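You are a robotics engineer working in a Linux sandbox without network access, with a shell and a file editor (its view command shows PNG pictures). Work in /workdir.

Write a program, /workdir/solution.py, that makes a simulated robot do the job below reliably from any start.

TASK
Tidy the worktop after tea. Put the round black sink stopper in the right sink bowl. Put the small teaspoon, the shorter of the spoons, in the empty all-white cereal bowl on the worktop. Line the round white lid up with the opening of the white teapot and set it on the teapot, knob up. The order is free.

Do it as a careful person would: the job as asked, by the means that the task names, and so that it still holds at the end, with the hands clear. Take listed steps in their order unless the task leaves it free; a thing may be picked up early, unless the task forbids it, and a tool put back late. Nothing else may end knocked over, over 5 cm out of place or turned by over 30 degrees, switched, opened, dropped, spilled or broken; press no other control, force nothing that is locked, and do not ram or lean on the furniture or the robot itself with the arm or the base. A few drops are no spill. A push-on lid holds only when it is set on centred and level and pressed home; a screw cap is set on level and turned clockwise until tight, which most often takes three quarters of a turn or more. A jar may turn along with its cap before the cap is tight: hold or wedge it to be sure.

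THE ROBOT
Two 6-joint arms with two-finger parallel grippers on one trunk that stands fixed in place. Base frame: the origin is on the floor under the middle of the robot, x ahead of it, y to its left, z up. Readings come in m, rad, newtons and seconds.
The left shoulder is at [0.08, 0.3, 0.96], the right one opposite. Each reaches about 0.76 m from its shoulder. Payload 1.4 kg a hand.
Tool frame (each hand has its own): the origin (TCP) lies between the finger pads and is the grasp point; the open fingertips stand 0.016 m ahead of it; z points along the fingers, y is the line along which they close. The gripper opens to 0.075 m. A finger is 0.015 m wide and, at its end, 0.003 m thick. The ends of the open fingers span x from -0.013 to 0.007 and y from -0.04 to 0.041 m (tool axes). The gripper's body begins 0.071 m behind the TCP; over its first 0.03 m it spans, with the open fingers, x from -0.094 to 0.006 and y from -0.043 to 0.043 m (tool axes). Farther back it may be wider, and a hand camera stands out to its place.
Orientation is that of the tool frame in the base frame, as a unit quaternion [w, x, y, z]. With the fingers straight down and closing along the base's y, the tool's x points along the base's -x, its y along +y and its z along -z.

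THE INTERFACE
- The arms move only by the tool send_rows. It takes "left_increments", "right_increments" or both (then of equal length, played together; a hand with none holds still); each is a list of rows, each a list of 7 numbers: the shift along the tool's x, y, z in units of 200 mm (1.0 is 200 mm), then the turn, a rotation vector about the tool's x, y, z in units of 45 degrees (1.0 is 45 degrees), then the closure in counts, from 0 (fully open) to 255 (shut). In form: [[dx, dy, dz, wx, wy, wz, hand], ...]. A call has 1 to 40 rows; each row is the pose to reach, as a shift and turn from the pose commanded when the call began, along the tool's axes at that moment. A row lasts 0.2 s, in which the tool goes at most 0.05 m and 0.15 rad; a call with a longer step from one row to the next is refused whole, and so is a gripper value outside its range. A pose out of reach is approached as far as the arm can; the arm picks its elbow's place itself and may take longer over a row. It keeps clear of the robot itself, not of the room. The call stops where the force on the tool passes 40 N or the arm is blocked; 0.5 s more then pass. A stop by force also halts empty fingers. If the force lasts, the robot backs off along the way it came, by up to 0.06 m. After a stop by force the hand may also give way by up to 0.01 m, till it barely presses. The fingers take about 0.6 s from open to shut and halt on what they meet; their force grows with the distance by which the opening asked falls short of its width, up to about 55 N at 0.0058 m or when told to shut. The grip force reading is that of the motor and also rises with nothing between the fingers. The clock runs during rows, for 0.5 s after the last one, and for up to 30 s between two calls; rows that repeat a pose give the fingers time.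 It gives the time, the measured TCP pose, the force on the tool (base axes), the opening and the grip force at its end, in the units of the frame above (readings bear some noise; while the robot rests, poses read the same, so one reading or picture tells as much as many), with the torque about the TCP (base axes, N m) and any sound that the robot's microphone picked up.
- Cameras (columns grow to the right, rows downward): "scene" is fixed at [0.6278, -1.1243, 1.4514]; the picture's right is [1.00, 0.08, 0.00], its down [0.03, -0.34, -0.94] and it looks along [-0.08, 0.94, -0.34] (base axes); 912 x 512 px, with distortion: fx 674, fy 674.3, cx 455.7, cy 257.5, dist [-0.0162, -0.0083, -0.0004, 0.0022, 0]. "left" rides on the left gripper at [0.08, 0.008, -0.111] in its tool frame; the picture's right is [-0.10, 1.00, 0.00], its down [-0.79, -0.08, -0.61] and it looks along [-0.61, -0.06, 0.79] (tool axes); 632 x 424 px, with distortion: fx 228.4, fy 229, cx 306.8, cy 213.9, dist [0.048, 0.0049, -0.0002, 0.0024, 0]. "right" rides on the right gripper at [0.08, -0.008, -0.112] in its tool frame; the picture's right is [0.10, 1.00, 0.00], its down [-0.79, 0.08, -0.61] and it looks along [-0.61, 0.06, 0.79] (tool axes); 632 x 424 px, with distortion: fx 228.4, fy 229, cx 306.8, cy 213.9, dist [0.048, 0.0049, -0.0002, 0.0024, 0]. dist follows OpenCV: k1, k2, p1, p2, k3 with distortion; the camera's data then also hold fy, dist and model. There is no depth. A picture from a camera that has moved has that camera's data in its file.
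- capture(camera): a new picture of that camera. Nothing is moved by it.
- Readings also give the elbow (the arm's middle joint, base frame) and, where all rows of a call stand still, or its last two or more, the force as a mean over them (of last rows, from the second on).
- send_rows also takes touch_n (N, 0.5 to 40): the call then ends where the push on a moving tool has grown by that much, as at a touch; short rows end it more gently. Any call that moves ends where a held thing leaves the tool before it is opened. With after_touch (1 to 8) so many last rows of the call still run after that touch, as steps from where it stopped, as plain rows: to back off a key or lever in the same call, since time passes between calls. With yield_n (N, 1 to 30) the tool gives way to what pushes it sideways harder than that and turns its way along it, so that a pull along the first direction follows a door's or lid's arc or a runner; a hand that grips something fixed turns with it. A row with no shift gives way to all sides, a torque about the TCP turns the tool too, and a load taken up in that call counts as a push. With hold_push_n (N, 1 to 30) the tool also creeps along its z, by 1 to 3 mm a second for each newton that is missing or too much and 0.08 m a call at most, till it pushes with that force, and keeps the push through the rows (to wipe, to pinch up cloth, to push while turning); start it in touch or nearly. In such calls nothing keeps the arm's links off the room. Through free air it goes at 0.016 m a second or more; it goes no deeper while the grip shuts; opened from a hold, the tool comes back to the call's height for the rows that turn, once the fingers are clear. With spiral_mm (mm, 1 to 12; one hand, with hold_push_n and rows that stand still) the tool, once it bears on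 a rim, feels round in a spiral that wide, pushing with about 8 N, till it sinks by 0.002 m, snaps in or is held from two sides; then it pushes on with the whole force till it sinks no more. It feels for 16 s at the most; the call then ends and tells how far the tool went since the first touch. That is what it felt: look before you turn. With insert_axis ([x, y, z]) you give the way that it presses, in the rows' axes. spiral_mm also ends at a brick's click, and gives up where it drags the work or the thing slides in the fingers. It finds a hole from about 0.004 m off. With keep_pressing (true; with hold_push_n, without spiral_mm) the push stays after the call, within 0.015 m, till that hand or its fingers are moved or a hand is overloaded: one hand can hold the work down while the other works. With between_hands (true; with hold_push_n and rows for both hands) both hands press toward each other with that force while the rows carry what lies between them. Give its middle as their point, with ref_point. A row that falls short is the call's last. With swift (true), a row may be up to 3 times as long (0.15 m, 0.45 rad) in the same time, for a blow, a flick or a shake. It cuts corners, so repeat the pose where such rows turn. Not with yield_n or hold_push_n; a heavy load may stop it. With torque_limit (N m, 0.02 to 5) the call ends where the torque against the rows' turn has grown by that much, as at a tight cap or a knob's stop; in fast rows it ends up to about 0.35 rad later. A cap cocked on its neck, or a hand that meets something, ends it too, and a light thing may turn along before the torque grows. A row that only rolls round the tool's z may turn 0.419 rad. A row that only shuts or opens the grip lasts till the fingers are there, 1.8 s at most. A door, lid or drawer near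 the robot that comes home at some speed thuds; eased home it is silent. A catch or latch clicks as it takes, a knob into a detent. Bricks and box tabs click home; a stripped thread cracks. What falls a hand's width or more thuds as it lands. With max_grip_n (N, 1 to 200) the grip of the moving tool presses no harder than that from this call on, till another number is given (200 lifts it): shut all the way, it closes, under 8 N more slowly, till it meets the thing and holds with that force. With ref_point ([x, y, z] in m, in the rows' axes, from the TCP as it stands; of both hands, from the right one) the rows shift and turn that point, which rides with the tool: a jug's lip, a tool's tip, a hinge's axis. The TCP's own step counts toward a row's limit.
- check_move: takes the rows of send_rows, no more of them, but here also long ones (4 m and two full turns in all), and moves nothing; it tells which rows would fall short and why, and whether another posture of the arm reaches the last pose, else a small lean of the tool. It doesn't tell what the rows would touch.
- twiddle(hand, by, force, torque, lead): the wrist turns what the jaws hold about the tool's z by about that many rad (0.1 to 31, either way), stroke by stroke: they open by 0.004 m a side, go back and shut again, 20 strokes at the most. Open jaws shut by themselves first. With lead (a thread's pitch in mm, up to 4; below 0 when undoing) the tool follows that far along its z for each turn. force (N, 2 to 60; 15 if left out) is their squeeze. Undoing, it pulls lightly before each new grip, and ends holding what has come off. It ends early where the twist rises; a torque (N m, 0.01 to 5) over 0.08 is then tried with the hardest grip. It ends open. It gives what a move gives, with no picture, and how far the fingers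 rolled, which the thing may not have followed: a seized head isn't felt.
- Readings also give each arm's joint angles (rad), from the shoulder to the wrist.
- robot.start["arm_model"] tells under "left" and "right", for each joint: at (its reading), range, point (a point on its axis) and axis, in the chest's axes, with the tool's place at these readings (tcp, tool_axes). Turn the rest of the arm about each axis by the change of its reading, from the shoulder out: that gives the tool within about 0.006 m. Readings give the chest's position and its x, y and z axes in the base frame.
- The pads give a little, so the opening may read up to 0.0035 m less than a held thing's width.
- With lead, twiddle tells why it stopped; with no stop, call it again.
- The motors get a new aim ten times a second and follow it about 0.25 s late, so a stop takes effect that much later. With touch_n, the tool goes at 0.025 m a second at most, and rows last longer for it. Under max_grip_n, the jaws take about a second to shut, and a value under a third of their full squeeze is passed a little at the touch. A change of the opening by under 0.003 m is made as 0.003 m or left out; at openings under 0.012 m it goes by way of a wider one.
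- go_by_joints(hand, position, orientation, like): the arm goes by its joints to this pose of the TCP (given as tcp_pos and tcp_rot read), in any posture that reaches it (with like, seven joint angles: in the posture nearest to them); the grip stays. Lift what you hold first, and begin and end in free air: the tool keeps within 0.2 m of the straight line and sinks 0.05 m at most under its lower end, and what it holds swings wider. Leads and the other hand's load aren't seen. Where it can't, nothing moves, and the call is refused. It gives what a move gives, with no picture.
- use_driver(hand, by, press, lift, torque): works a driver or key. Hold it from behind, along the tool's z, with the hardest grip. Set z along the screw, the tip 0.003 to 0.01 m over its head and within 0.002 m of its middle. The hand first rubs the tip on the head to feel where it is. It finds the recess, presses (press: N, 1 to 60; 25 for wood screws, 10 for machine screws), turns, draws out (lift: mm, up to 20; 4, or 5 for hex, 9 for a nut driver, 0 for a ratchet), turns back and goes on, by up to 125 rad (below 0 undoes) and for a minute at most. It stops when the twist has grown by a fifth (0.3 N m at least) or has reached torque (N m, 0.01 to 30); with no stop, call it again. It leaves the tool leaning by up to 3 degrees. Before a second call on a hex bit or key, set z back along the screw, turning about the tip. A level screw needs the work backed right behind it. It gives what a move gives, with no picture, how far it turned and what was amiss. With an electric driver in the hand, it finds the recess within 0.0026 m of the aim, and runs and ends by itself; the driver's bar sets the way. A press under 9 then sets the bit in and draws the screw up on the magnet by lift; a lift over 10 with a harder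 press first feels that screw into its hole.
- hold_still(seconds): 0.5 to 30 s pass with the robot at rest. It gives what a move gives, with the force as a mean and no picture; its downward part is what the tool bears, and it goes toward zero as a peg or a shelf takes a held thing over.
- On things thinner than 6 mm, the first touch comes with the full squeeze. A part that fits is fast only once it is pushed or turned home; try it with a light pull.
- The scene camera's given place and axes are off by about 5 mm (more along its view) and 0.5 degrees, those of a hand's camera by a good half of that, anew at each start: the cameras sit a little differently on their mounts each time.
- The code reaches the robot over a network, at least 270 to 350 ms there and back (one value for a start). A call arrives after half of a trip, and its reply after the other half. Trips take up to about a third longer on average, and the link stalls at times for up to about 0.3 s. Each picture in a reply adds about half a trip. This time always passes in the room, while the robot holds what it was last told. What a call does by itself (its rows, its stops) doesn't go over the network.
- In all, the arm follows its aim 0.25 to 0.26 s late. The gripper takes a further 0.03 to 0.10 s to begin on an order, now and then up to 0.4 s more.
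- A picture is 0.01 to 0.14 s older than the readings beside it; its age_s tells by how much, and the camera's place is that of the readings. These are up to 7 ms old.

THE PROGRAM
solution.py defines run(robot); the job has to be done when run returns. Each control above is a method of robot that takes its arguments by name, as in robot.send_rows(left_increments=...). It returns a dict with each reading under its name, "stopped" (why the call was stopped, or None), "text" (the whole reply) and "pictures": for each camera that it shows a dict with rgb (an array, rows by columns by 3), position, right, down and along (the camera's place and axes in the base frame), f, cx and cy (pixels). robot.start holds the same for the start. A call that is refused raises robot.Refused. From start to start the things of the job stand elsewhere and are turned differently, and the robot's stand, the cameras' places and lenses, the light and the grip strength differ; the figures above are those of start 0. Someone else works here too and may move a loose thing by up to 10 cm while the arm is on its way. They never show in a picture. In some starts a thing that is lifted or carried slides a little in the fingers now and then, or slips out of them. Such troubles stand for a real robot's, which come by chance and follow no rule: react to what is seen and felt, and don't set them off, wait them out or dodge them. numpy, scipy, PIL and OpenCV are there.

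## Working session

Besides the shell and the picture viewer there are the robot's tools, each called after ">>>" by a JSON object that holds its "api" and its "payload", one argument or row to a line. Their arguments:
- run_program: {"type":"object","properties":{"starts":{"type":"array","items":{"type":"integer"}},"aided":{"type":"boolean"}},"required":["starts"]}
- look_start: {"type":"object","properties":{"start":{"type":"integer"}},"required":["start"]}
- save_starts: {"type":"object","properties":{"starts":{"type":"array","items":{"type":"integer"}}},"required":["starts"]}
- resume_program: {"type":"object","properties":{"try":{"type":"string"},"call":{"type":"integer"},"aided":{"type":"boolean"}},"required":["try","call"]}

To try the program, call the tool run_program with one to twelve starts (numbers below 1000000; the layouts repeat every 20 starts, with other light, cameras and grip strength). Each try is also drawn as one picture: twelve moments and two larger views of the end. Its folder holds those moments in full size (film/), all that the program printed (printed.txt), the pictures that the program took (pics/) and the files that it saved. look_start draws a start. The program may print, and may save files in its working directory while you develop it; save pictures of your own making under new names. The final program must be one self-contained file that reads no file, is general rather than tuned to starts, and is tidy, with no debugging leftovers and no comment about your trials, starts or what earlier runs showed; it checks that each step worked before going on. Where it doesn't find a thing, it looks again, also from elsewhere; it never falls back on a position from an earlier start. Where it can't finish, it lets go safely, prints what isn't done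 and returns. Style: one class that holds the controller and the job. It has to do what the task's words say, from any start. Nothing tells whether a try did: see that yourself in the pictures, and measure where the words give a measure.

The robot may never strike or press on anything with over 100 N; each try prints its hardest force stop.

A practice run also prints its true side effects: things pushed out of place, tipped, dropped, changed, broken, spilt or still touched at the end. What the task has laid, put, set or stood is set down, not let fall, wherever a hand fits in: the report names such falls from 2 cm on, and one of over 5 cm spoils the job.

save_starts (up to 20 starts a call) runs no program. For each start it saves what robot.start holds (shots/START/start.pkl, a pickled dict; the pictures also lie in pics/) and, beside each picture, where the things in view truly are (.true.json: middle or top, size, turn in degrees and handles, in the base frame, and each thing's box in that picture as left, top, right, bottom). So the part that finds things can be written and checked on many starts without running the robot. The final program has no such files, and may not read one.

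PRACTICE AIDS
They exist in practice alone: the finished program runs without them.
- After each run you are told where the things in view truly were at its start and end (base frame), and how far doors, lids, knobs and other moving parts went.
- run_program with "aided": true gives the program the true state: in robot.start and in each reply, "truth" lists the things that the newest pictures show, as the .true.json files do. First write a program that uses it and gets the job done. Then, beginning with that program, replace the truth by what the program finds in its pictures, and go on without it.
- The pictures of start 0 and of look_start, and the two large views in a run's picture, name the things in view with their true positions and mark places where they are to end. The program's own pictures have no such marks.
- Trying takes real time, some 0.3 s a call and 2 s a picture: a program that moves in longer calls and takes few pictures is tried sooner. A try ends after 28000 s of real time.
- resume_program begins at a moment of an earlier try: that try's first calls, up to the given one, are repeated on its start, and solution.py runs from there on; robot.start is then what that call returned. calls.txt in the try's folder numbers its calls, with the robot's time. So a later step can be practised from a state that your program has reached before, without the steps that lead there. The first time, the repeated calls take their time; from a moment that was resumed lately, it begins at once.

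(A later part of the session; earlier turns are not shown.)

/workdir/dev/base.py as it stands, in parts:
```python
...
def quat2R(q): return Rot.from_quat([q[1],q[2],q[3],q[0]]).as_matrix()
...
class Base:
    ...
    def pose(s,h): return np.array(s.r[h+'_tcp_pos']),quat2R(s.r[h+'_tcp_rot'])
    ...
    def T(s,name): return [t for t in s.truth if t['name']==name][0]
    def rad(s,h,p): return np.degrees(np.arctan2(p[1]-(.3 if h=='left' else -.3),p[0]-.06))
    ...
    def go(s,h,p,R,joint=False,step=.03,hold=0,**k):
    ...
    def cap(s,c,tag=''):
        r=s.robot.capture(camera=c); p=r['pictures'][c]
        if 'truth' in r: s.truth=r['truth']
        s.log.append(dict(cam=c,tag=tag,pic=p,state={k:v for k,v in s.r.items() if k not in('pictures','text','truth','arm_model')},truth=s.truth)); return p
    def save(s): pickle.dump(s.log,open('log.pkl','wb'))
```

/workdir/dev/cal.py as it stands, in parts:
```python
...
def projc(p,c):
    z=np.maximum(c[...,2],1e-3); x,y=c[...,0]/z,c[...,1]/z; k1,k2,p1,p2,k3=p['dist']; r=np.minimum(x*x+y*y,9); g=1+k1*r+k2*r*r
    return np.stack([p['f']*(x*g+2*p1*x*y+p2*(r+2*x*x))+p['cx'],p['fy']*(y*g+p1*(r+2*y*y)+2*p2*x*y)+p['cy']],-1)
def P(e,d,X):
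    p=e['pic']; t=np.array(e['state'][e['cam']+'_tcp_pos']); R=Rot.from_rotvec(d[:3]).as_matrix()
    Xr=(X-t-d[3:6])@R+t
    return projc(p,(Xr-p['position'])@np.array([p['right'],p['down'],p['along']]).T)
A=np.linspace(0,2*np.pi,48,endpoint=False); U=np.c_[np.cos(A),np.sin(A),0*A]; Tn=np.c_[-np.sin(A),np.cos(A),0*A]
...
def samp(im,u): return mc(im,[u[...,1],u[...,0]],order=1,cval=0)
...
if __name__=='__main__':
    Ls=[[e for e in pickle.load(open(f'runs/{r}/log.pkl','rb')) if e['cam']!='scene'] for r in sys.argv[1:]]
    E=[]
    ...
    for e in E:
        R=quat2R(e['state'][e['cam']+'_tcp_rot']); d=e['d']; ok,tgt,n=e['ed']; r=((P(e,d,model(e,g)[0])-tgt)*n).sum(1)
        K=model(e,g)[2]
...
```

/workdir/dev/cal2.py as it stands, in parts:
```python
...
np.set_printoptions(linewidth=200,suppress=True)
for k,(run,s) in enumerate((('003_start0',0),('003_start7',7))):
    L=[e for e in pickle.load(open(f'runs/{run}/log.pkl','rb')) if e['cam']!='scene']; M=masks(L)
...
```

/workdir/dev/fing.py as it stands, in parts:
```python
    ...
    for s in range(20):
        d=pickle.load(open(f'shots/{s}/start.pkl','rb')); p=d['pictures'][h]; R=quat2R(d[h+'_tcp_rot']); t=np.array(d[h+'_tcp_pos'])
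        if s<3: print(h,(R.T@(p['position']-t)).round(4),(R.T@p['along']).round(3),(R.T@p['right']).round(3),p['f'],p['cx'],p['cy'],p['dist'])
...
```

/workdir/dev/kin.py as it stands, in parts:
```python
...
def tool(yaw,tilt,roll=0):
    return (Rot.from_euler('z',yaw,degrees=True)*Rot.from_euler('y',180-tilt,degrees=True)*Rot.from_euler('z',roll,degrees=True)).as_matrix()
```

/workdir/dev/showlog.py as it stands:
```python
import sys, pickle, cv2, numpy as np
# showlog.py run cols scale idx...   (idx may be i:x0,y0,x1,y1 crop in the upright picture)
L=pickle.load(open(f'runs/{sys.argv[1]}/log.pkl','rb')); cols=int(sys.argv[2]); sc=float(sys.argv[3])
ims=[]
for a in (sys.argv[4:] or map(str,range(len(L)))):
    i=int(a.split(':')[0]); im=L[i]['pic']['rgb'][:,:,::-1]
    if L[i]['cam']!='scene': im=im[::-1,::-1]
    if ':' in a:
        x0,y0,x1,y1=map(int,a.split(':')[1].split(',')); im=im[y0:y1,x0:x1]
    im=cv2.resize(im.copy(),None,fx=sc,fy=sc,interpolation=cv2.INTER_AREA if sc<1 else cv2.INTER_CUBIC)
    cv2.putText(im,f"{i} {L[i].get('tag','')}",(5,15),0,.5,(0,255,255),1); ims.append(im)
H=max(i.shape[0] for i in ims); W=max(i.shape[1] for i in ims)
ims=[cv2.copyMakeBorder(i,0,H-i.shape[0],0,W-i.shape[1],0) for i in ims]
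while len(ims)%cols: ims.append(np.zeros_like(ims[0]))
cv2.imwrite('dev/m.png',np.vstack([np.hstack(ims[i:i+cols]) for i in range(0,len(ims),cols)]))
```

View /workdir/dev/m.png

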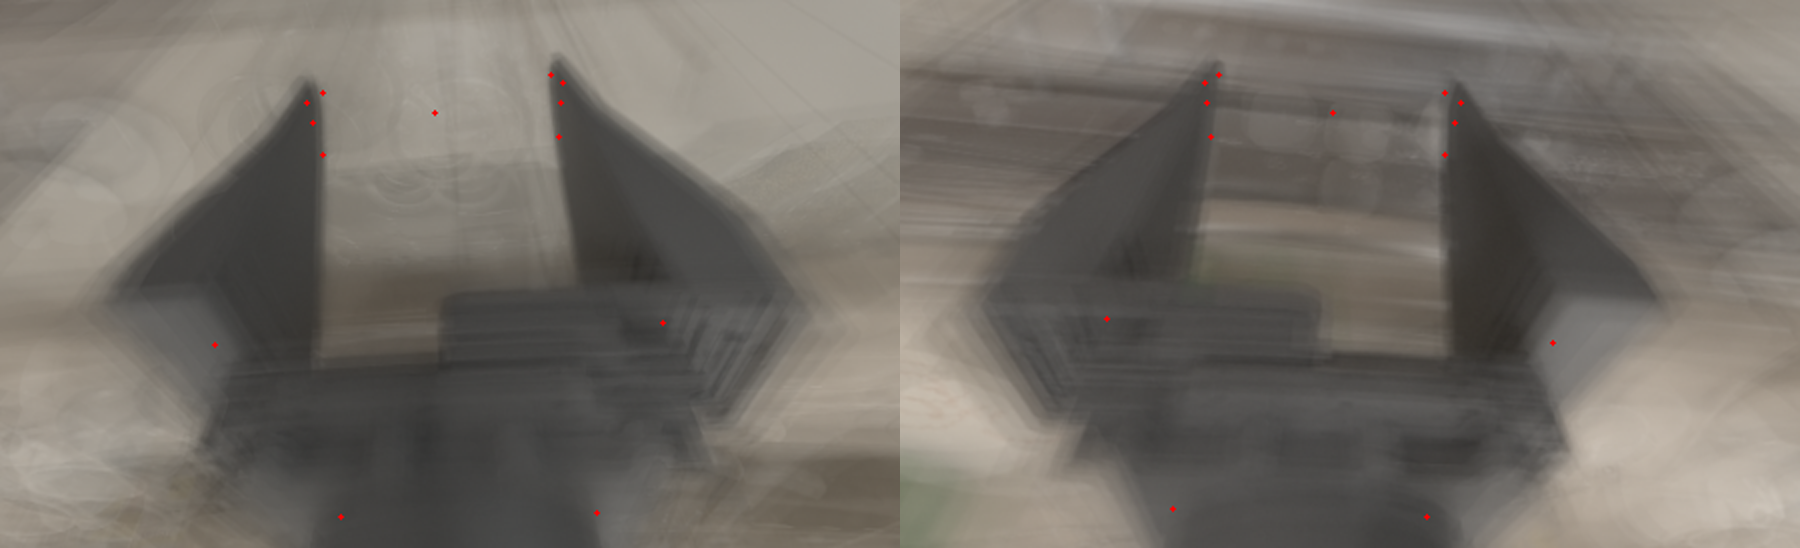

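```bash
cd /workdir; cat > dev/fing2.py <<'E'
import sys; sys.path.insert(0,'dev')
from cal import *
np.set_printoptions(linewidth=200,suppress=True)
# outline from inner base round the tip to outer base: x, y beyond the pad, z
F=np.array([[-.040,0,-.045],[-.024,0,-.022],[-.013,0,0],[-.007,0,.012],[-.004,.0015,.016],[.0,.004,.012],[.003,.008,0],[.003,.016,-.02],[.003,.027,-.045]])
def pts(F):
    t=np.arange(0.125,len(F)-1,.25); i=t.astype(int); X=F[i]+(t-i)[:,None]*(F[i+1]-F[i]); D=F[i+1]-F[i]
    X=X+[0,.0375,0]; return np.vstack([X,X*[1,-1,1]]),np.vstack([D,-D*[1,-1,1]])
E=[]
for s in range(20):
    d=pickle.load(open(f'shots/{s}/start.pkl','rb'))
    for h in('left','right'): E.append((d['pictures'][h],d,h))
for r in('003_start0','003_start7'):
    for e in pickle.load(open(f'runs/{r}/log.pkl','rb'))[0:22:3]: E.append((e['pic'],e['state'],e['cam']))
V=[]
for p,d,h in E:
    R=quat2R(d[h+'_tcp_rot']); t=np.array(d[h+'_tcp_pos'])
    V.append(dict(p=p,c=R.T@(p['position']-t),A=np.array([p['right'],p['down'],p['along']])@R,g=cv2.GaussianBlur(p['rgb'][:,:,0].astype(np.float32),(0,0),.7),h=h))
def pr(v,X,d): return projc(v['p'],(X-v['c']-d)@v['A'].T)
def un(v,F,d):
    X,D=pts(F); u=pr(v,X,d); t=pr(v,X+1e-3*D,d)-u; n=np.c_[-t[:,1],t[:,0]]; n/=np.linalg.norm(n,axis=1)[:,None]
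    if n[0,0]>0: n=-n
    return u,n
def ed(v,F,w):
    u,n=un(v,F,v['d']); o=np.arange(-w,w+.01,.25); q=u[:,None]+o[None,:,None]*n[:,None]; s=samp(v['g'],q+.5*n[:,None])-samp(v['g'],q-.5*n[:,None]); j=s.argmax(1)
    v['ed']=((s.max(1)>6)&(j>0)&(j<len(o)-1),u+o[j][:,None]*n,n)
def res(v,F,d): ok,t,n=v['ed']; return ((pr(v,pts(F)[0],d)-t)*n).sum(1)[ok]
G=np.stack(np.meshgrid(*[np.arange(-.008,.0081,.001)]*3),-1).reshape(-1,3)
for it in range(8):
    for v in V:
        if it in(0,3):
            _,n=un(v,F,np.zeros(3)); u=pr(v,pts(F)[0][None],G[:,None]); s=np.tanh((samp(v['g'],u+1.5*n)-samp(v['g'],u-1.5*n))/25).sum(1)-(G**2).sum(1)/.005**2; v['d']=G[s.argmax()]
        ed(v,F,6 if it<2 else 2.5); v['d']=least_squares(lambda d:np.r_[res(v,F,d)/.4,d/.004],v['d'],loss='cauchy',x_scale=.001).x
    m=np.median([v['d'] for v in V[:40]],0); m[1]=0
    for v in V: v['d']=v['d']-m
    def mk(x): H=F.copy(); H[:,1]+=x[:9]; H[3:6,2]+=x[9]; return H
    x=least_squares(lambda x:np.concatenate([res(v,mk(x),v['d'])/.4 for v in V]+[x/.01]),np.zeros(10),loss='soft_l1',x_scale=.001).x; F=mk(x)
    print(it,m.round(4),np.median(np.abs(np.concatenate([res(v,F,v['d']) for v in V]))))
print(F.round(4).tolist())
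D=np.array([v['d'] for v in V])*1e3
print('mean',D[:40:2].mean(0),D[1:40:2].mean(0),'sd',D[:40].std(0))
print(np.c_[D[:40:2],D[1:40:2]].round(1)); print([(v['h'][0],(v['d']*1e3).round(1).tolist()) for v in V[40:]])
print([int((np.abs(res(v,F,v['d']))<.7).sum()) for v in V])
ims=[]
for v in (V[2],V[3],V[41]):
    im=cv2.resize(v['p']['rgb'][150:310,150:450,::-1],None,fx=2,fy=2,interpolation=cv2.INTER_CUBIC)
    for u in (un(v,F,v['d'])[0]-[150,150]+.5)*2-.5: cv2.circle(im,(int(u[0]*16),int(u[1]*16)),12,(0,0,255),-1,cv2.LINE_AA,4)
    ims.append(im)
cv2.imwrite('dev/m.png',np.hstack(ims))
E
time python3 dev/fing2.py
```

```text
0 [-0.      0.     -0.0038] 0.7390076676934074
1 [ 0.0011  0.     -0.0005] 0.5056759156234346
2 [0.0004 0.     0.0001] 0.41814991303579446
3 [ 0.0009  0.     -0.0006] 0.44438951473479343
4 [-0.0001  0.      0.0001] 0.40157526657056253
5 [ 0.0001  0.     -0.0002] 0.38360913816293757
6 [ 0.0004  0.     -0.0003] 0.3747655434716508
7 [ 0.0002  0.     -0.0005] 0.37147987125383813
[[-0.04, -0.0025, -0.045], [-0.024, -0.0023, -0.022], [-0.013, -0.0009, 0.0], [-0.007, 0.002, 0.0221], [-0.004, 0.0034, 0.0261], [0.0, 0.007, 0.0221], [0.003, 0.008, 0.0], [0.003, 0.0146, -0.02], [0.003, 0.0255, -0.045]]
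mean [ 0.27251938  1.14336133 -0.95936831] [-0.91903952 -0.09666703  0.7459145 ] sd [2.7555301  1.94590266 3.43795137]
[[-5.5  1.7  5.   0.3 -1.6  3.2]
 [ 6.4 -0.3 -7.7 -0.3 -0.4  1.9]
 [ 3.7  1.5 -3.1 -4.4  5.2  3.7]
 [-0.2  0.7 -0.3  0.2  0.8  4.9]
 [ 0.7  2.   0.7 -2.2  0.   5.5]
 [-0.5  0.8 -3.1 -1.8 -3.9  3.3]
 [ 1.   0.1 -2.4  3.3 -2.3 -4.4]
 [ 0.8  0.8 -0.3  1.6 -1.4 -3.3]
 [-1.1 -0.7  3.1 -1.6 -1.3 -0.2]
 [ 2.9  1.8 -0.9  1.8 -0.3 -1.9]
 [-2.8  0.7  0.3 -3.7  2.   1.9]
 [ 4.1  3.9 -1.8 -1.3  1.8 -3.1]
 [-2.9 -0.2  2.8 -3.3 -1.2  3.4]
 [-3.2  0.8 -0.8  0.4  1.9  0.4]
 [ 0.7  5.  -6.2  0.6 -1.6  0.8]
 [ 2.   1.1 -5.5  0.9 -2.6 -0.6]
 [-2.3  1.4  0.5 -5.9  3.6  6.1]
 [ 0.8  1.3 -0.8  0.4 -2.6  0.2]
 [ 4.9 -1.  -2.3 -1.6  1.   0.7]
 [-4.3  1.6  3.7 -1.8  0.9 -7.7]]
[('r', [3.0, -3.0, -0.8]), ('r', [4.0, -2.8, -0.8]), ('r', [2.3, -2.3, -1.3]), ('r', [3.6, -2.9, -1.5]), ('r', [2.7, -2.9, -0.8]), ('l', [-5.1, 2.1, 5.1]), ('l', [-5.4, 1.9, 5.7]), ('l', [-5.6, 1.7, 5.5]), ('r', [2.3, -1.7, -2.3]), ('r', [2.6, -1.3, -2.9]), ('r', [0.6, 0.4, -2.2]), ('r', [2.2, -0.9, -3.4]), ('r', [1.9, -1.4, -2.9]), ('l', [0.7, 1.2, -0.6]), ('l', [-3.4, -1.4, 5.8]), ('l', [1.6, 1.0, -0.0])]
[35, 23, 29, 35, 37, 18, 28, 36, 33, 22, 45, 20, 44, 35, 36, 29, 33, 16, 31, 35, 40, 24, 39, 22, 39, 31, 37, 22, 31, 21, 45, 12, 25, 34, 40, 28, 45, 16, 36, 23, 40, 37, 39, 36, 38, 30, 30, 25, 36, 34, 40, 34, 40, 41, 29, 24]
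real	0m6.909s
user	0m8.662s
sys	0m0.247s
```

View /workdir/dev/m.png

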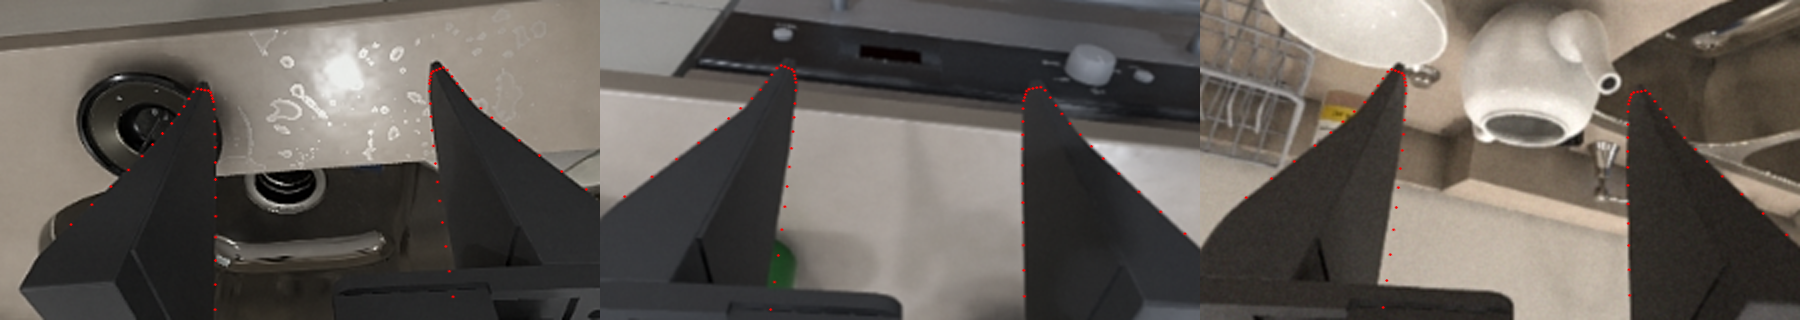

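```bash
cd /workdir; cat > dev/side.py <<'E'
import sys; sys.path.insert(0,'dev')
from cal import *
ims=[]
for s,h in((16,'left'),(1,'left')):
    d=pickle.load(open(f'shots/{s}/start.pkl','rb')); p=d['pictures']['scene']; R=quat2R(d[h+'_tcp_rot']); t=np.array(d[h+'_tcp_pos'])
    xs=np.arange(.13,-.15,-.00033); zs=np.arange(-.29,.04,.00033)
    X=np.stack(np.broadcast_arrays(xs[None],0.03,zs[:,None]),-1)
    u=projc(p,(X@R.T+t-p['position'])@np.array([p['right'],p['down'],p['along']]).T).astype(np.float32)
    im=cv2.remap(p['rgb'][:,:,::-1],u[...,0],u[...,1],cv2.INTER_CUBIC); im=(255*(im/255)**.55).astype(np.uint8)
    for x in np.arange(-.14,.13,.02):
        c=int((.13-x)/.00033); im[::3,c]=(0,0,255) if abs(x)<1e-6 else (255,200,0); cv2.putText(im,f'{x*100:.0f}',(c+2,12),0,.4,(0,0,255))
    for z in np.arange(-.28,.04,.02):
        c=int((z+.29)/.00033); im[c,::3]=(0,0,255) if abs(z)<1e-6 else (255,200,0); cv2.putText(im,f'{z*100:.0f}',(2,c-2),0,.4,(0,0,255))
    ims.append(im)
cv2.imwrite('dev/m.png',np.hstack(ims))
E
python3 dev/side.py
```

```text
(no output)
```

View /workdir/dev/m.png

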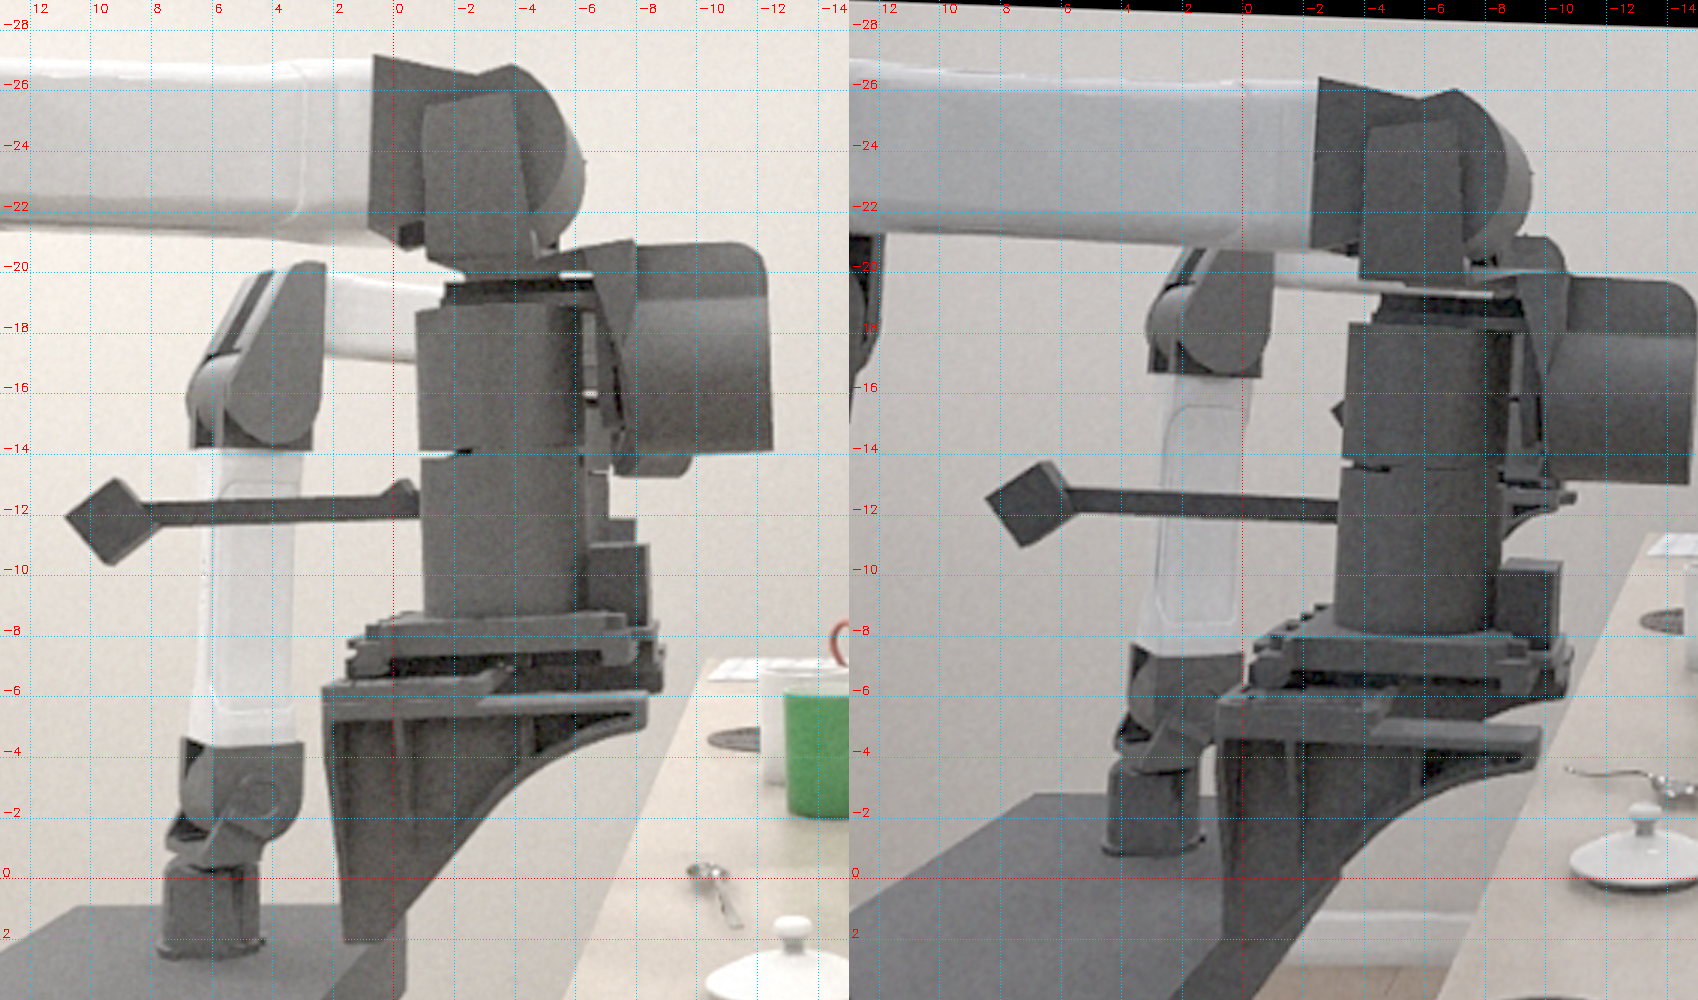

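```bash
cd /workdir; python3 - <<'E'
s=open('dev/fing2.py').read()
s=s.replace("F=np.array([[-.040,0,-.045],[-.024,0,-.022],[-.013,0,0],[-.007,0,.012],[-.004,.0015,.016],[.0,.004,.012],[.003,.008,0],[.003,.016,-.02],[.003,.027,-.045]])",
"F=np.array([[-.044,0,-.03],[-.019,0,0],[-.006,0,.016],[.006,0,.016],[.006,.003,.016],[.006,.005,0.005],[.006,.008,-.006],[.006,.016,-.02],[.006,.025,-.04]])")
s=s.replace("H[3:6,2]+=x[9]","H[3:5,0]+=x[9]")
open('dev/fing2.py','w').write(s)
E
python3 dev/fing2.py
```

```text
0 [0.0006 0.     0.0012] 0.32437024111813373
1 [-0.0003  0.     -0.    ] 0.20979504398690502
2 [-0.      0.      0.0003] 0.2046797790710594
3 [-0.0002  0.      0.0001] 0.20452636774202876
4 [0.0002 0.     0.    ] 0.21719727216794088
5 [0. 0. 0.] 0.22431416214707658
6 [-0.      0.     -0.0001] 0.23379625954803376
7 [-0.  0. -0.] 0.2332347658525723
[[-0.044, 0.0015, -0.03], [-0.019, 0.0002, 0.0], [-0.006, 0.0003, 0.016], [0.0052, 0.0003, 0.016], [0.0052, 0.003, 0.016], [0.006, 0.0045, 0.005], [0.006, 0.0061, -0.006], [0.006, 0.0105, -0.02], [0.006, 0.0192, -0.04]]
mean [-0.40853973  0.83641363 -0.52386999] [-0.63185329  0.04517215  0.98997495] sd [2.81973559 1.8713403  3.35577595]
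[[-6.2  1.4  6.1  1.7 -2.5 -0.2]
 [ 5.9 -0.6 -8.  -0.9 -0.2  2. ]
 [ 3.   1.  -2.8 -4.4  5.3  3.2]
 [-0.8  0.3 -0.4 -0.4  1.   5.1]
 [-0.1  1.7  0.5 -2.9  0.4  6.9]
 [-1.2  0.5 -2.3 -2.6 -3.5  4.7]
 [ 0.3 -0.3 -2.2  2.7 -1.9 -3.9]
 [ 0.1  0.5 -0.2  0.9 -0.9 -2.3]
 [-1.6 -0.8  3.6  0.4 -1.2  1. ]
 [ 2.   1.4  0.1  1.1  0.  -1.6]
 [-3.5  0.5  1.  -3.9  2.3  2.1]
 [ 3.4  3.4 -1.6  0.1  2.  -1.2]
 [-3.4 -0.5  3.3 -4.3 -1.2  3.7]
 [-3.6  0.5 -0.9  0.2  2.1  0.1]
 [-0.2  4.7 -4.5  2.  -2.5 -1.3]
 [ 1.3  0.7 -5.   3.4 -1.6 -0.1]
 [-3.   1.1  1.2 -6.3  3.6  5.6]
 [ 0.2  1.  -0.4 -0.3 -2.2  0.6]
 [ 4.3 -1.3 -2.7  0.5  1.   1.5]
 [-4.9  1.2  4.8  0.4  0.9 -6.2]]
[('r', [2.3, -2.5, -0.3]), ('r', [3.3, -2.4, -0.6]), ('r', [1.5, -1.9, -0.7]), ('r', [2.8, -2.4, -0.9]), ('r', [2.1, -2.5, -0.6]), ('l', [-5.6, 1.8, 6.2]), ('l', [-6.0, 1.7, 6.4]), ('l', [-6.1, 1.5, 6.1]), ('r', [1.8, -1.4, -2.2]), ('r', [2.0, -0.9, -2.8]), ('r', [0.0, 0.8, -2.2]), ('r', [1.6, -0.4, -3.2]), ('r', [1.4, -0.9, -2.6]), ('l', [0.1, 1.0, -0.2]), ('l', [-4.1, -1.7, 6.4]), ('l', [0.7, 0.6, 0.9])]
[59, 36, 40, 39, 59, 31, 40, 39, 57, 34, 64, 39, 61, 47, 63, 40, 53, 33, 47, 42, 57, 39, 62, 38, 58, 38, 57, 36, 54, 35, 60, 25, 38, 39, 59, 51, 61, 34, 63, 41, 61, 54, 62, 56, 61, 58, 52, 25, 64, 55, 62, 57, 64, 59, 31, 28]
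```

View /workdir/dev/m.png

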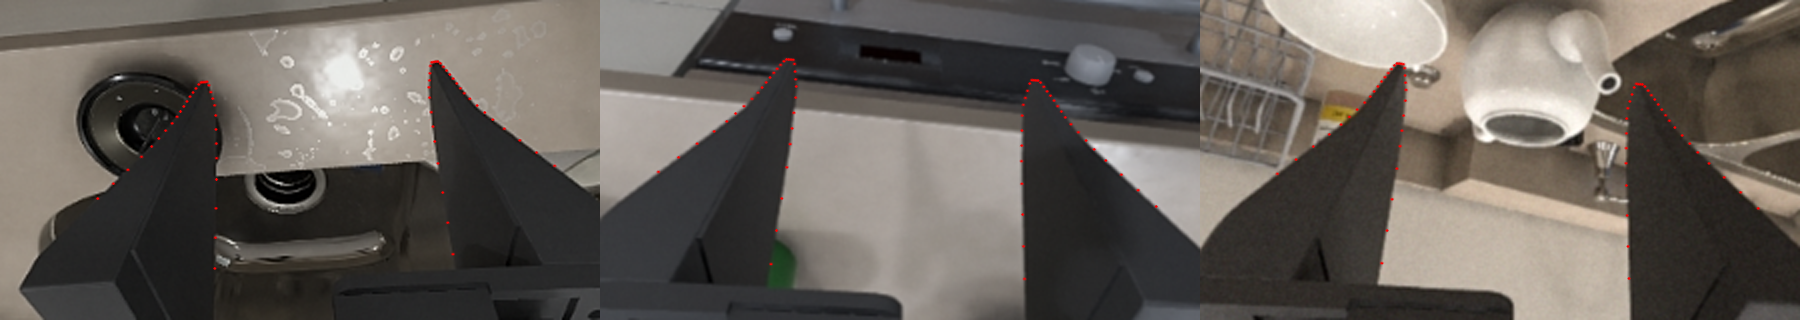

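```bash
cd /workdir
cat > dev/core.py <<'E'
from types import SimpleNamespace as Rec
import cv2
import numpy as np
from scipy.optimize import least_squares
from scipy.spatial.transform import Rotation

UP = np.array([0.0, 0.0, 1.0])
TOP = 0.91
FINGER = np.array([[-.044, .0015, -.03], [-.019, .0002, 0], [-.006, .0003, .016], [.0052, .0003, .016], [.0052, .003, .016],
                   [.006, .0045, .005], [.006, .0061, -.006], [.006, .0105, -.02], [.006, .0192, -.04]])

def unit(v):
    return v / (np.linalg.norm(v, axis=-1, keepdims=True) + 1e-12)

def turn(vector):
    return cv2.Rodrigues(np.asarray(vector, float))[0]

def turn_vector(matrix):
    return Rotation.from_matrix(matrix).as_rotvec()

def attitude(heading, tilt, roll=0.0):
    return turn(UP * heading) @ turn([0, np.pi - tilt, 0]) @ turn(UP * roll)

def make_arm(name, start):
    model = start["arm_model"][name]
    chest, axes = np.array(start["chest position"]), np.array(start["chest axes"]).T
    used = np.linalg.norm(model["axis"], axis=1) > 0.5
    limits = np.array(model["range"])[used]
    return Rec(name=name, used=used, home=np.array(model["at"])[used], low=limits[:, 0], high=limits[:, 1],
               points=np.array(model["point"])[used] @ axes.T + chest, axes=unit(np.array(model["axis"])[used] @ axes.T),
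               tcp=axes @ model["tcp"] + chest, frame=Rotation.from_matrix(axes @ np.array(model["tool_axes"]).T).as_matrix(),
               offsets=np.zeros(6), mount=np.zeros(3), opening=0.075, finger_edges=[])

def chain(arm, q):
    rot, shift = np.eye(3), np.zeros(3)
    points, axes = np.empty((6, 3)), np.empty((6, 3))
    for i in range(6):
        points[i], axes[i] = rot @ arm.points[i] + shift, rot @ arm.axes[i]
        step = turn(axes[i] * (q[i] - arm.home[i]))
        rot, shift = step @ rot, step @ (shift - points[i]) + points[i]
    return rot @ arm.tcp + shift, rot @ arm.frame, points, axes

def solve_joints(arm, pos, rot, seed=None, margin=0.03):
    if seed is None:
        away = pos - arm.points[0]
        seed = np.array([np.arctan2(away[1], away[0]) * arm.axes[0, 2], 0.6, 1.5, 0.4, 1.57, 0.0])
    q = np.array(seed, float)
    low, high = arm.low + margin, arm.high - margin
    low[2] = 0.45
    for _ in range(30):
        p, r, points, axes = chain(arm, q + arm.offsets)
        error = np.r_[pos - p, 0.3 * cv2.Rodrigues(rot @ r.T)[0].ravel()]
        if np.abs(error).max() < 5e-5:
            return q
        jac = np.vstack([np.cross(axes, p - points).T, 0.3 * axes.T])
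        step = np.linalg.solve(jac.T @ jac + 1e-5 * np.eye(6), jac.T @ error)
        q, before = np.clip(q + step * min(1, 0.5 / np.abs(step).max()), low, high), q
        if np.abs(q - before).max() < 1e-5:
            break
    return None

def project(view, points):
    c = (points - view.pos) @ view.axes.T
    z = np.maximum(c[..., 2], 1e-3)
    x, y = np.clip(c[..., 0] / z, -3, 3), np.clip(c[..., 1] / z, -3, 3)
    k1, k2, p1, p2, k3 = view.dist
    r = x * x + y * y
    g = 1 + r * (k1 + r * (k2 + r * k3))
    return np.stack([view.fx * (x * g + 2 * p1 * x * y + p2 * (r + 2 * x * x)) + view.cx,
                     view.fy * (y * g + p1 * (r + 2 * y * y) + 2 * p2 * x * y) + view.cy], -1)

def sample(image, pixels):
    flat = pixels.reshape(-1, 2).astype(np.float32)
    grid = np.concatenate([flat, np.zeros((-len(flat) % 1024, 2), np.float32)]).reshape(-1, 1024, 2)
    out = cv2.remap(image, grid, None, cv2.INTER_LINEAR, borderMode=cv2.BORDER_CONSTANT)
    return out.reshape(-1, *image.shape[2:])[:len(flat)].reshape(*pixels.shape[:-1], *image.shape[2:])

def resample(corners, per_side):
    t = (np.arange((len(corners) - 1) * per_side) + 0.5) / per_side
    i = t.astype(int)
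    along = corners[i + 1] - corners[i]
    return corners[i] + (t - i)[:, None] * along, along

def silhouette(profile, base, axis, eye, count):
    """Outline points and outward normals of a convex turned shape, for one or many places."""
    radius, height = profile.T
    base = np.asarray(base)[..., None, :]
    sight = unit(base + axis * height.mean() - eye)
    across = unit(np.cross(sight, axis + [1e-6, 0, 0]))
    upward = np.cross(across, sight)
    steep = np.abs(sight @ axis)[..., None]
    flat = np.minimum(1, steep + np.ptp(height) / (2 * radius.max()) * np.sqrt(1 - steep ** 2) + 0.03)
    angle = (np.arange(count)[:, None] + 0.5) * 2 * np.pi / count
    out = unit(across * flat * np.cos(angle) + upward * np.sin(angle))
    normal = out
    for _ in range(3):
        rise = normal @ axis
        level = normal - rise[..., None] * axis
        best = (np.linalg.norm(level, axis=-1)[..., None] * radius + rise[..., None] * height).argmax(-1)
        points = base + unit(level) * radius[best][..., None] + axis * height[best][..., None]
        normal = out - sight * (((points - eye) * out).sum(-1) / ((points - eye) * sight).sum(-1))[..., None]
    return points, unit(normal)
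E
cat > solution.py <<'E'
import sys; sys.path.insert(0,'/workdir/dev')
from base import *
def run(robot):
    b=Base(robot); b.quiet=True
    for h in('left','right'):
        p,R=b.pose(h); b.go(h,[min(p[0],.28),p[1],1.02],tool(0,0))
    lid=np.array(b.T('teapot lid')['centre']); st=np.array(b.T('sink stopper')['centre']); sp=np.array(b.T('teaspoon')['centre']); tp=np.array(b.T('teapot')['centre']); bw=np.array(b.T('cereal bowl')['centre'])
    def look(h,p,yaw,tilt,roll=0,tag=''):
        b.go(h,p,tool(b.rad(h,p) if yaw is None else yaw,tilt,roll),joint=True); b.cap(h,tag)
    h='right'
    look(h,[.33,-.25,1.09],None,20)
    look(h,[.40,-.15,1.11],None,22)
    look(h,[.50,-.13,1.12],None,35)
    look(h,[.56,-.08,1.10],None,45)
    look(h,[.56,-.10,1.06],None,55)
    look(h,[.56,-.2,1.06],None,35)
    look(h,[.38,-.05,1.03],10,55)
    look(h,[.39,-.03,.975],5,78)
    look(h,[.39,-.03,.985],5,80)
    look(h,[.40,-.03,1.00],5,60)
    look(h,[.44,-.22,1.00],10,70)
    look(h,[.46,-.22,.99],15,60)
    look(h,[.33,-.25,1.09],None,20)
    look(h,[.25,-.35,1.09],None,20)
    h='left'
    look(h,[.33,.25,1.09],None,20)
    look(h,[.45,.27,1.08],None,22)
    look(h,[.54,.27,1.04],None,27)
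    look(h,[.38,.2,1.0],0,55)
    look(h,[.39,.2,.975],0,78)
    look(h,[.39,.2,1.05],0,40)
    b.cap('scene')
    b.save()
E
```

```text
(no output)
```

>>> {"api": "run_program", "payload": {
  "starts": [0],
  "aided": true
}}

```text
start 0: the program ran to its end; ended at 53 s after 43 calls; force stops 0; side effects: none; picture: runs/004_start0/film.png
truly, at the start (base frame, m): sink stopper middle [0.427, 0.199, 0.918], turned 68.0 degrees; teaspoon middle [0.532, -0.207, 0.917], turned -73.0 degrees; cereal bowl middle [0.7, -0.18, 0.944], turned -90.0 degrees; teapot lid middle [0.436, -0.019, 0.93], turned -46.0 degrees; teapot middle [0.696, -0.01, 0.969], turned 0.0 degrees; dishwasher program dial middle [0.39, -0.221, 0.777], turned to 0.0 degrees (shut 0.0, open 240.0); dishwasher power button middle [0.399, -0.163, 0.771], slid to -0.0 (shut 0.0, open 0.002); dishwasher start button middle [0.399, -0.499, 0.771], slid to -0.0 (shut 0.0, open 0.002); dirty mug middle [0.53, -0.518, 0.957], turned -90.0 degrees; right sink cupboard door middle [0.411, 0.219, 0.495], turned to 0.0 degrees (shut 0.0, open 100.0); dirty mug middle [0.51, -0.668, 0.957], turned -90.0 degrees; dirty fork middle [0.672, -0.49, 0.921], turned -86.0 degrees; dishwasher door middle [0.436, -0.261, 0.467], turned to -0.0 degrees (shut 0.0, open 88.0)
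truly, at the end (base frame, m): sink stopper middle [0.427, 0.199, 0.918], turned 68.0 degrees; teaspoon middle [0.532, -0.207, 0.917], turned -73.0 degrees; cereal bowl middle [0.7, -0.18, 0.944], turned -90.0 degrees; teapot lid middle [0.436, -0.019, 0.93], turned -46.0 degrees; teapot middle [0.696, -0.01, 0.969], turned 0.0 degrees; disposer button middle [0.88, -0.075, 0.923], slid to -0.0 (shut 0.0, open 0.006)
truly, parts that move: dishwasher program dial turns from 0 (shut) to 240 (open) degrees: 0 at the start, 0 to 0 on the way, 0 at the end; dishwasher power button slides from 0 (shut) to 2 (open) mm: -0 at the start, -0 to -0 on the way, -0 at the end; dishwasher start button slides from 0 (shut) to 2 (open) mm: -0 at the start, -0 to -0 on the way, -0 at the end; right sink cupboard door turns from 0 (shut) to 100 (open) degrees: 0 at the start, 0 to 0 on the way, 0 at the end; dishwasher door turns from 0 (shut) to 88 (open) degrees: -0 at the start, -0 to -0 on the way, -0 at the end; disposer button slides from 0 (shut) to 6 (open) mm: -0 at the start, -0 to -0 on the way, -0 at the end; soap pump slides from 0 (shut) to 14 (open) mm: -0 at the start, -0 to -0 on the way, -0 at the end; tap lever turns from 0 (shut) to 30 (open) degrees: 0 at the start, 0 to 0 on the way, 0 at the end
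UNREACH [ 0.4  -0.15  1.11] 0.004805555362762249
UNREACH [ 0.5  -0.13  1.12] 0.006366038234248575
```

```bash
cd /workdir; python3 dev/showlog.py 004_start0 3 0.9 3 4 5 6 7 9 10 16 18
```

```text
(no output)
```

View /workdir/dev/m.png

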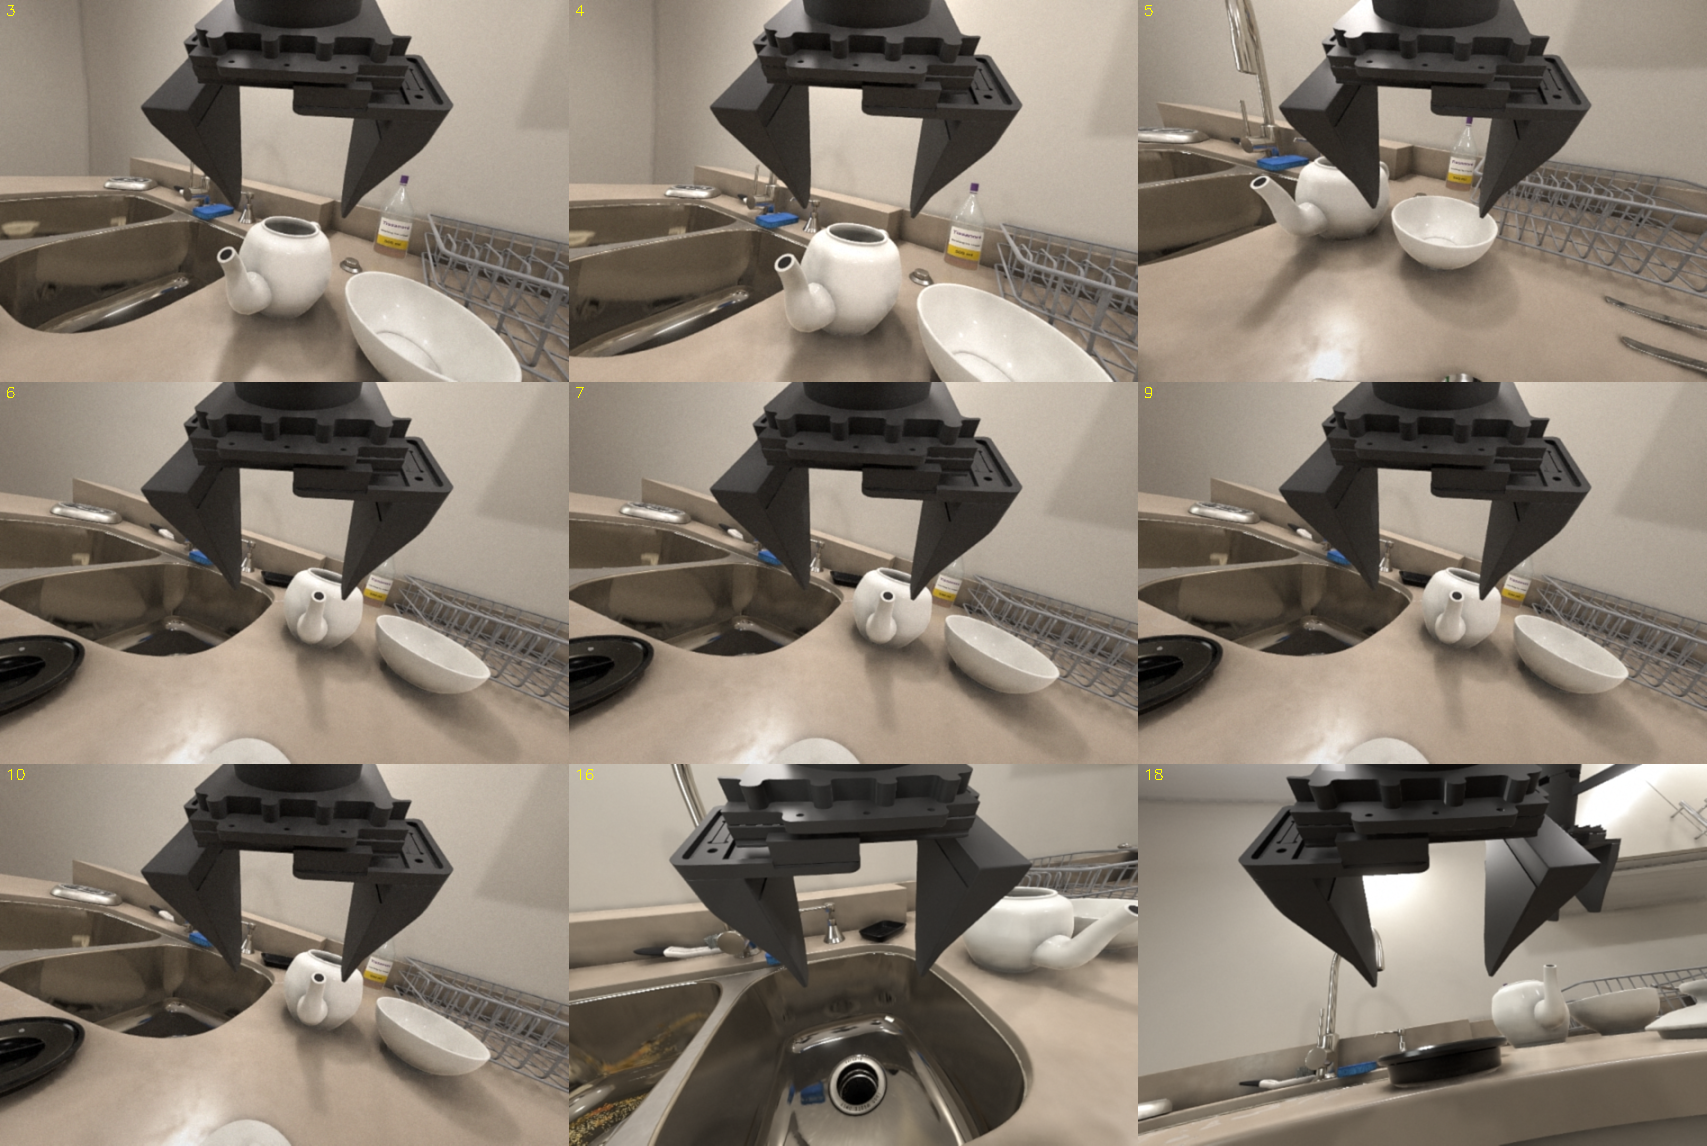

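```bash
cd /workdir; python3 -c "
import pickle
L=pickle.load(open('runs/004_start0/log.pkl','rb'))
for i,e in enumerate(L):
    s=e['state']; h=e['cam']
    if h!='scene': print(i,s[h+'_tcp_pos'],s[h+'_joint angles'],[(k[:25],v) for k,v in s.items() if 'reach' in k or 'clear' in k],s['stopped'])
"
```

```text
0 [0.3285, -0.2508, 1.0857] [0.182, -0.045, 0.0, 1.433, 1.429, 1.571, 0.002] [] None
1 [0.4024, -0.1491, 1.1117] [0.415, 0.356, 0.0, 0.852, 1.529, 1.573, 0.003] [] None
2 [0.4988, -0.1282, 1.1183] [0.374, 0.721, 0.0, 0.286, 1.522, 1.573, 0.0] [] None
3 [0.5568, -0.0827, 1.1021] [0.412, 0.84, 0.0, 0.244, 1.279, 1.571, 0.002] [] None
4 [0.5737, -0.0787, 1.0987] [0.407, 0.969, 0.0, 0.028, 1.311, 1.573, 0.002] [] None
5 [0.5623, -0.198, 1.0615] [0.201, 0.983, 0.0, 0.035, 1.538, 1.574, 0.0] [] None
6 [0.4709, 0.003, 1.0656] [0.749, 1.004, 0.0, 0.009, 1.567, 2.026, 0.393] [] stopped in row 11 (right hand): the arm was blocked; the commanded pose is now the measured one
7 [0.4709, 0.003, 1.0655] [0.749, 1.004, 0.0, 0.01, 1.567, 2.026, 0.393] [('right hand out of reach, ', 'row 1 (row 1: joint 3, 4 at its end (1 is at the shoulder); short by 0.017 m and 0.07 rad)')] None
8 [0.471, 0.003, 1.0655] [0.749, 1.004, 0.0, 0.01, 1.567, 2.026, 0.393] [('right hand out of reach, ', 'row 1 (row 1: joint 3, 4 at its end (1 is at the shoulder); short by 0.016 m and 0.07 rad)')] None
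9 [0.471, 0.003, 1.0654] [0.749, 1.004, 0.0, 0.01, 1.567, 2.026, 0.393] [('right hand out of reach, ', 'row 1 (row 1: joint 3, 4 at its end (1 is at the shoulder); short by 0.006 m and 0.07 rad)')] None
10 [0.471, 0.003, 1.0653] [0.749, 1.004, 0.0, 0.01, 1.567, 2.026, 0.393] [('right hand out of reach, ', 'row 1 (row 1: joint 3, 4 at its end (1 is at the shoulder); short by 0.02 m and 0.052 rad)')] None
11 [0.471, 0.003, 1.0653] [0.749, 1.004, 0.0, 0.01, 1.566, 2.026, 0.393] [('right hand out of reach, ', 'row 1 (row 1: joint 3, 4 at its end (1 is at the shoulder); short by 0.02 m and 0.035 rad)')] None
12 [0.471, 0.003, 1.0652] [0.749, 1.004, 0.0, 0.01, 1.566, 2.026, 0.393] [('right hand out of reach, ', 'row 1 (row 1: joint 3, 4 at its end (1 is at the shoulder); short by 0.024 m and 0.035 rad)')] None
13 [0.471, 0.003, 1.0652] [0.749, 1.004, 0.0, 0.012, 1.566, 2.026, 0.393] [('right hand out of reach, ', 'row 1 (row 1: joint 3, 4 at its end (1 is at the shoulder); short by 0.031 m and 0.035 rad)')] None
14 [0.3289, 0.2504, 1.0823] [0.18, -0.044, 0.0, 1.445, 1.421, 1.566, -0.01] [] None
15 [0.4481, 0.2687, 1.0764] [0.082, 0.372, 0.0, 0.986, 1.41, 1.573, -0.005] [] None
16 [0.5375, 0.2677, 1.0363] [0.068, 0.656, 0.0, 0.737, 1.29, 1.574, -0.003] [] None
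17 [0.3795, 0.1995, 0.9953] [0.442, -0.368, 0.0, 2.304, 0.309, 1.915, 0.262] [] None
18 [0.3897, 0.199, 0.9706] [0.511, -0.396, 0.0, 2.765, -0.538, 2.061, 0.126] [] None
19 [0.3896, 0.2001, 1.0444] [0.375, -0.147, 0.0, 1.806, 0.822, 1.81, 0.278] [] None
```

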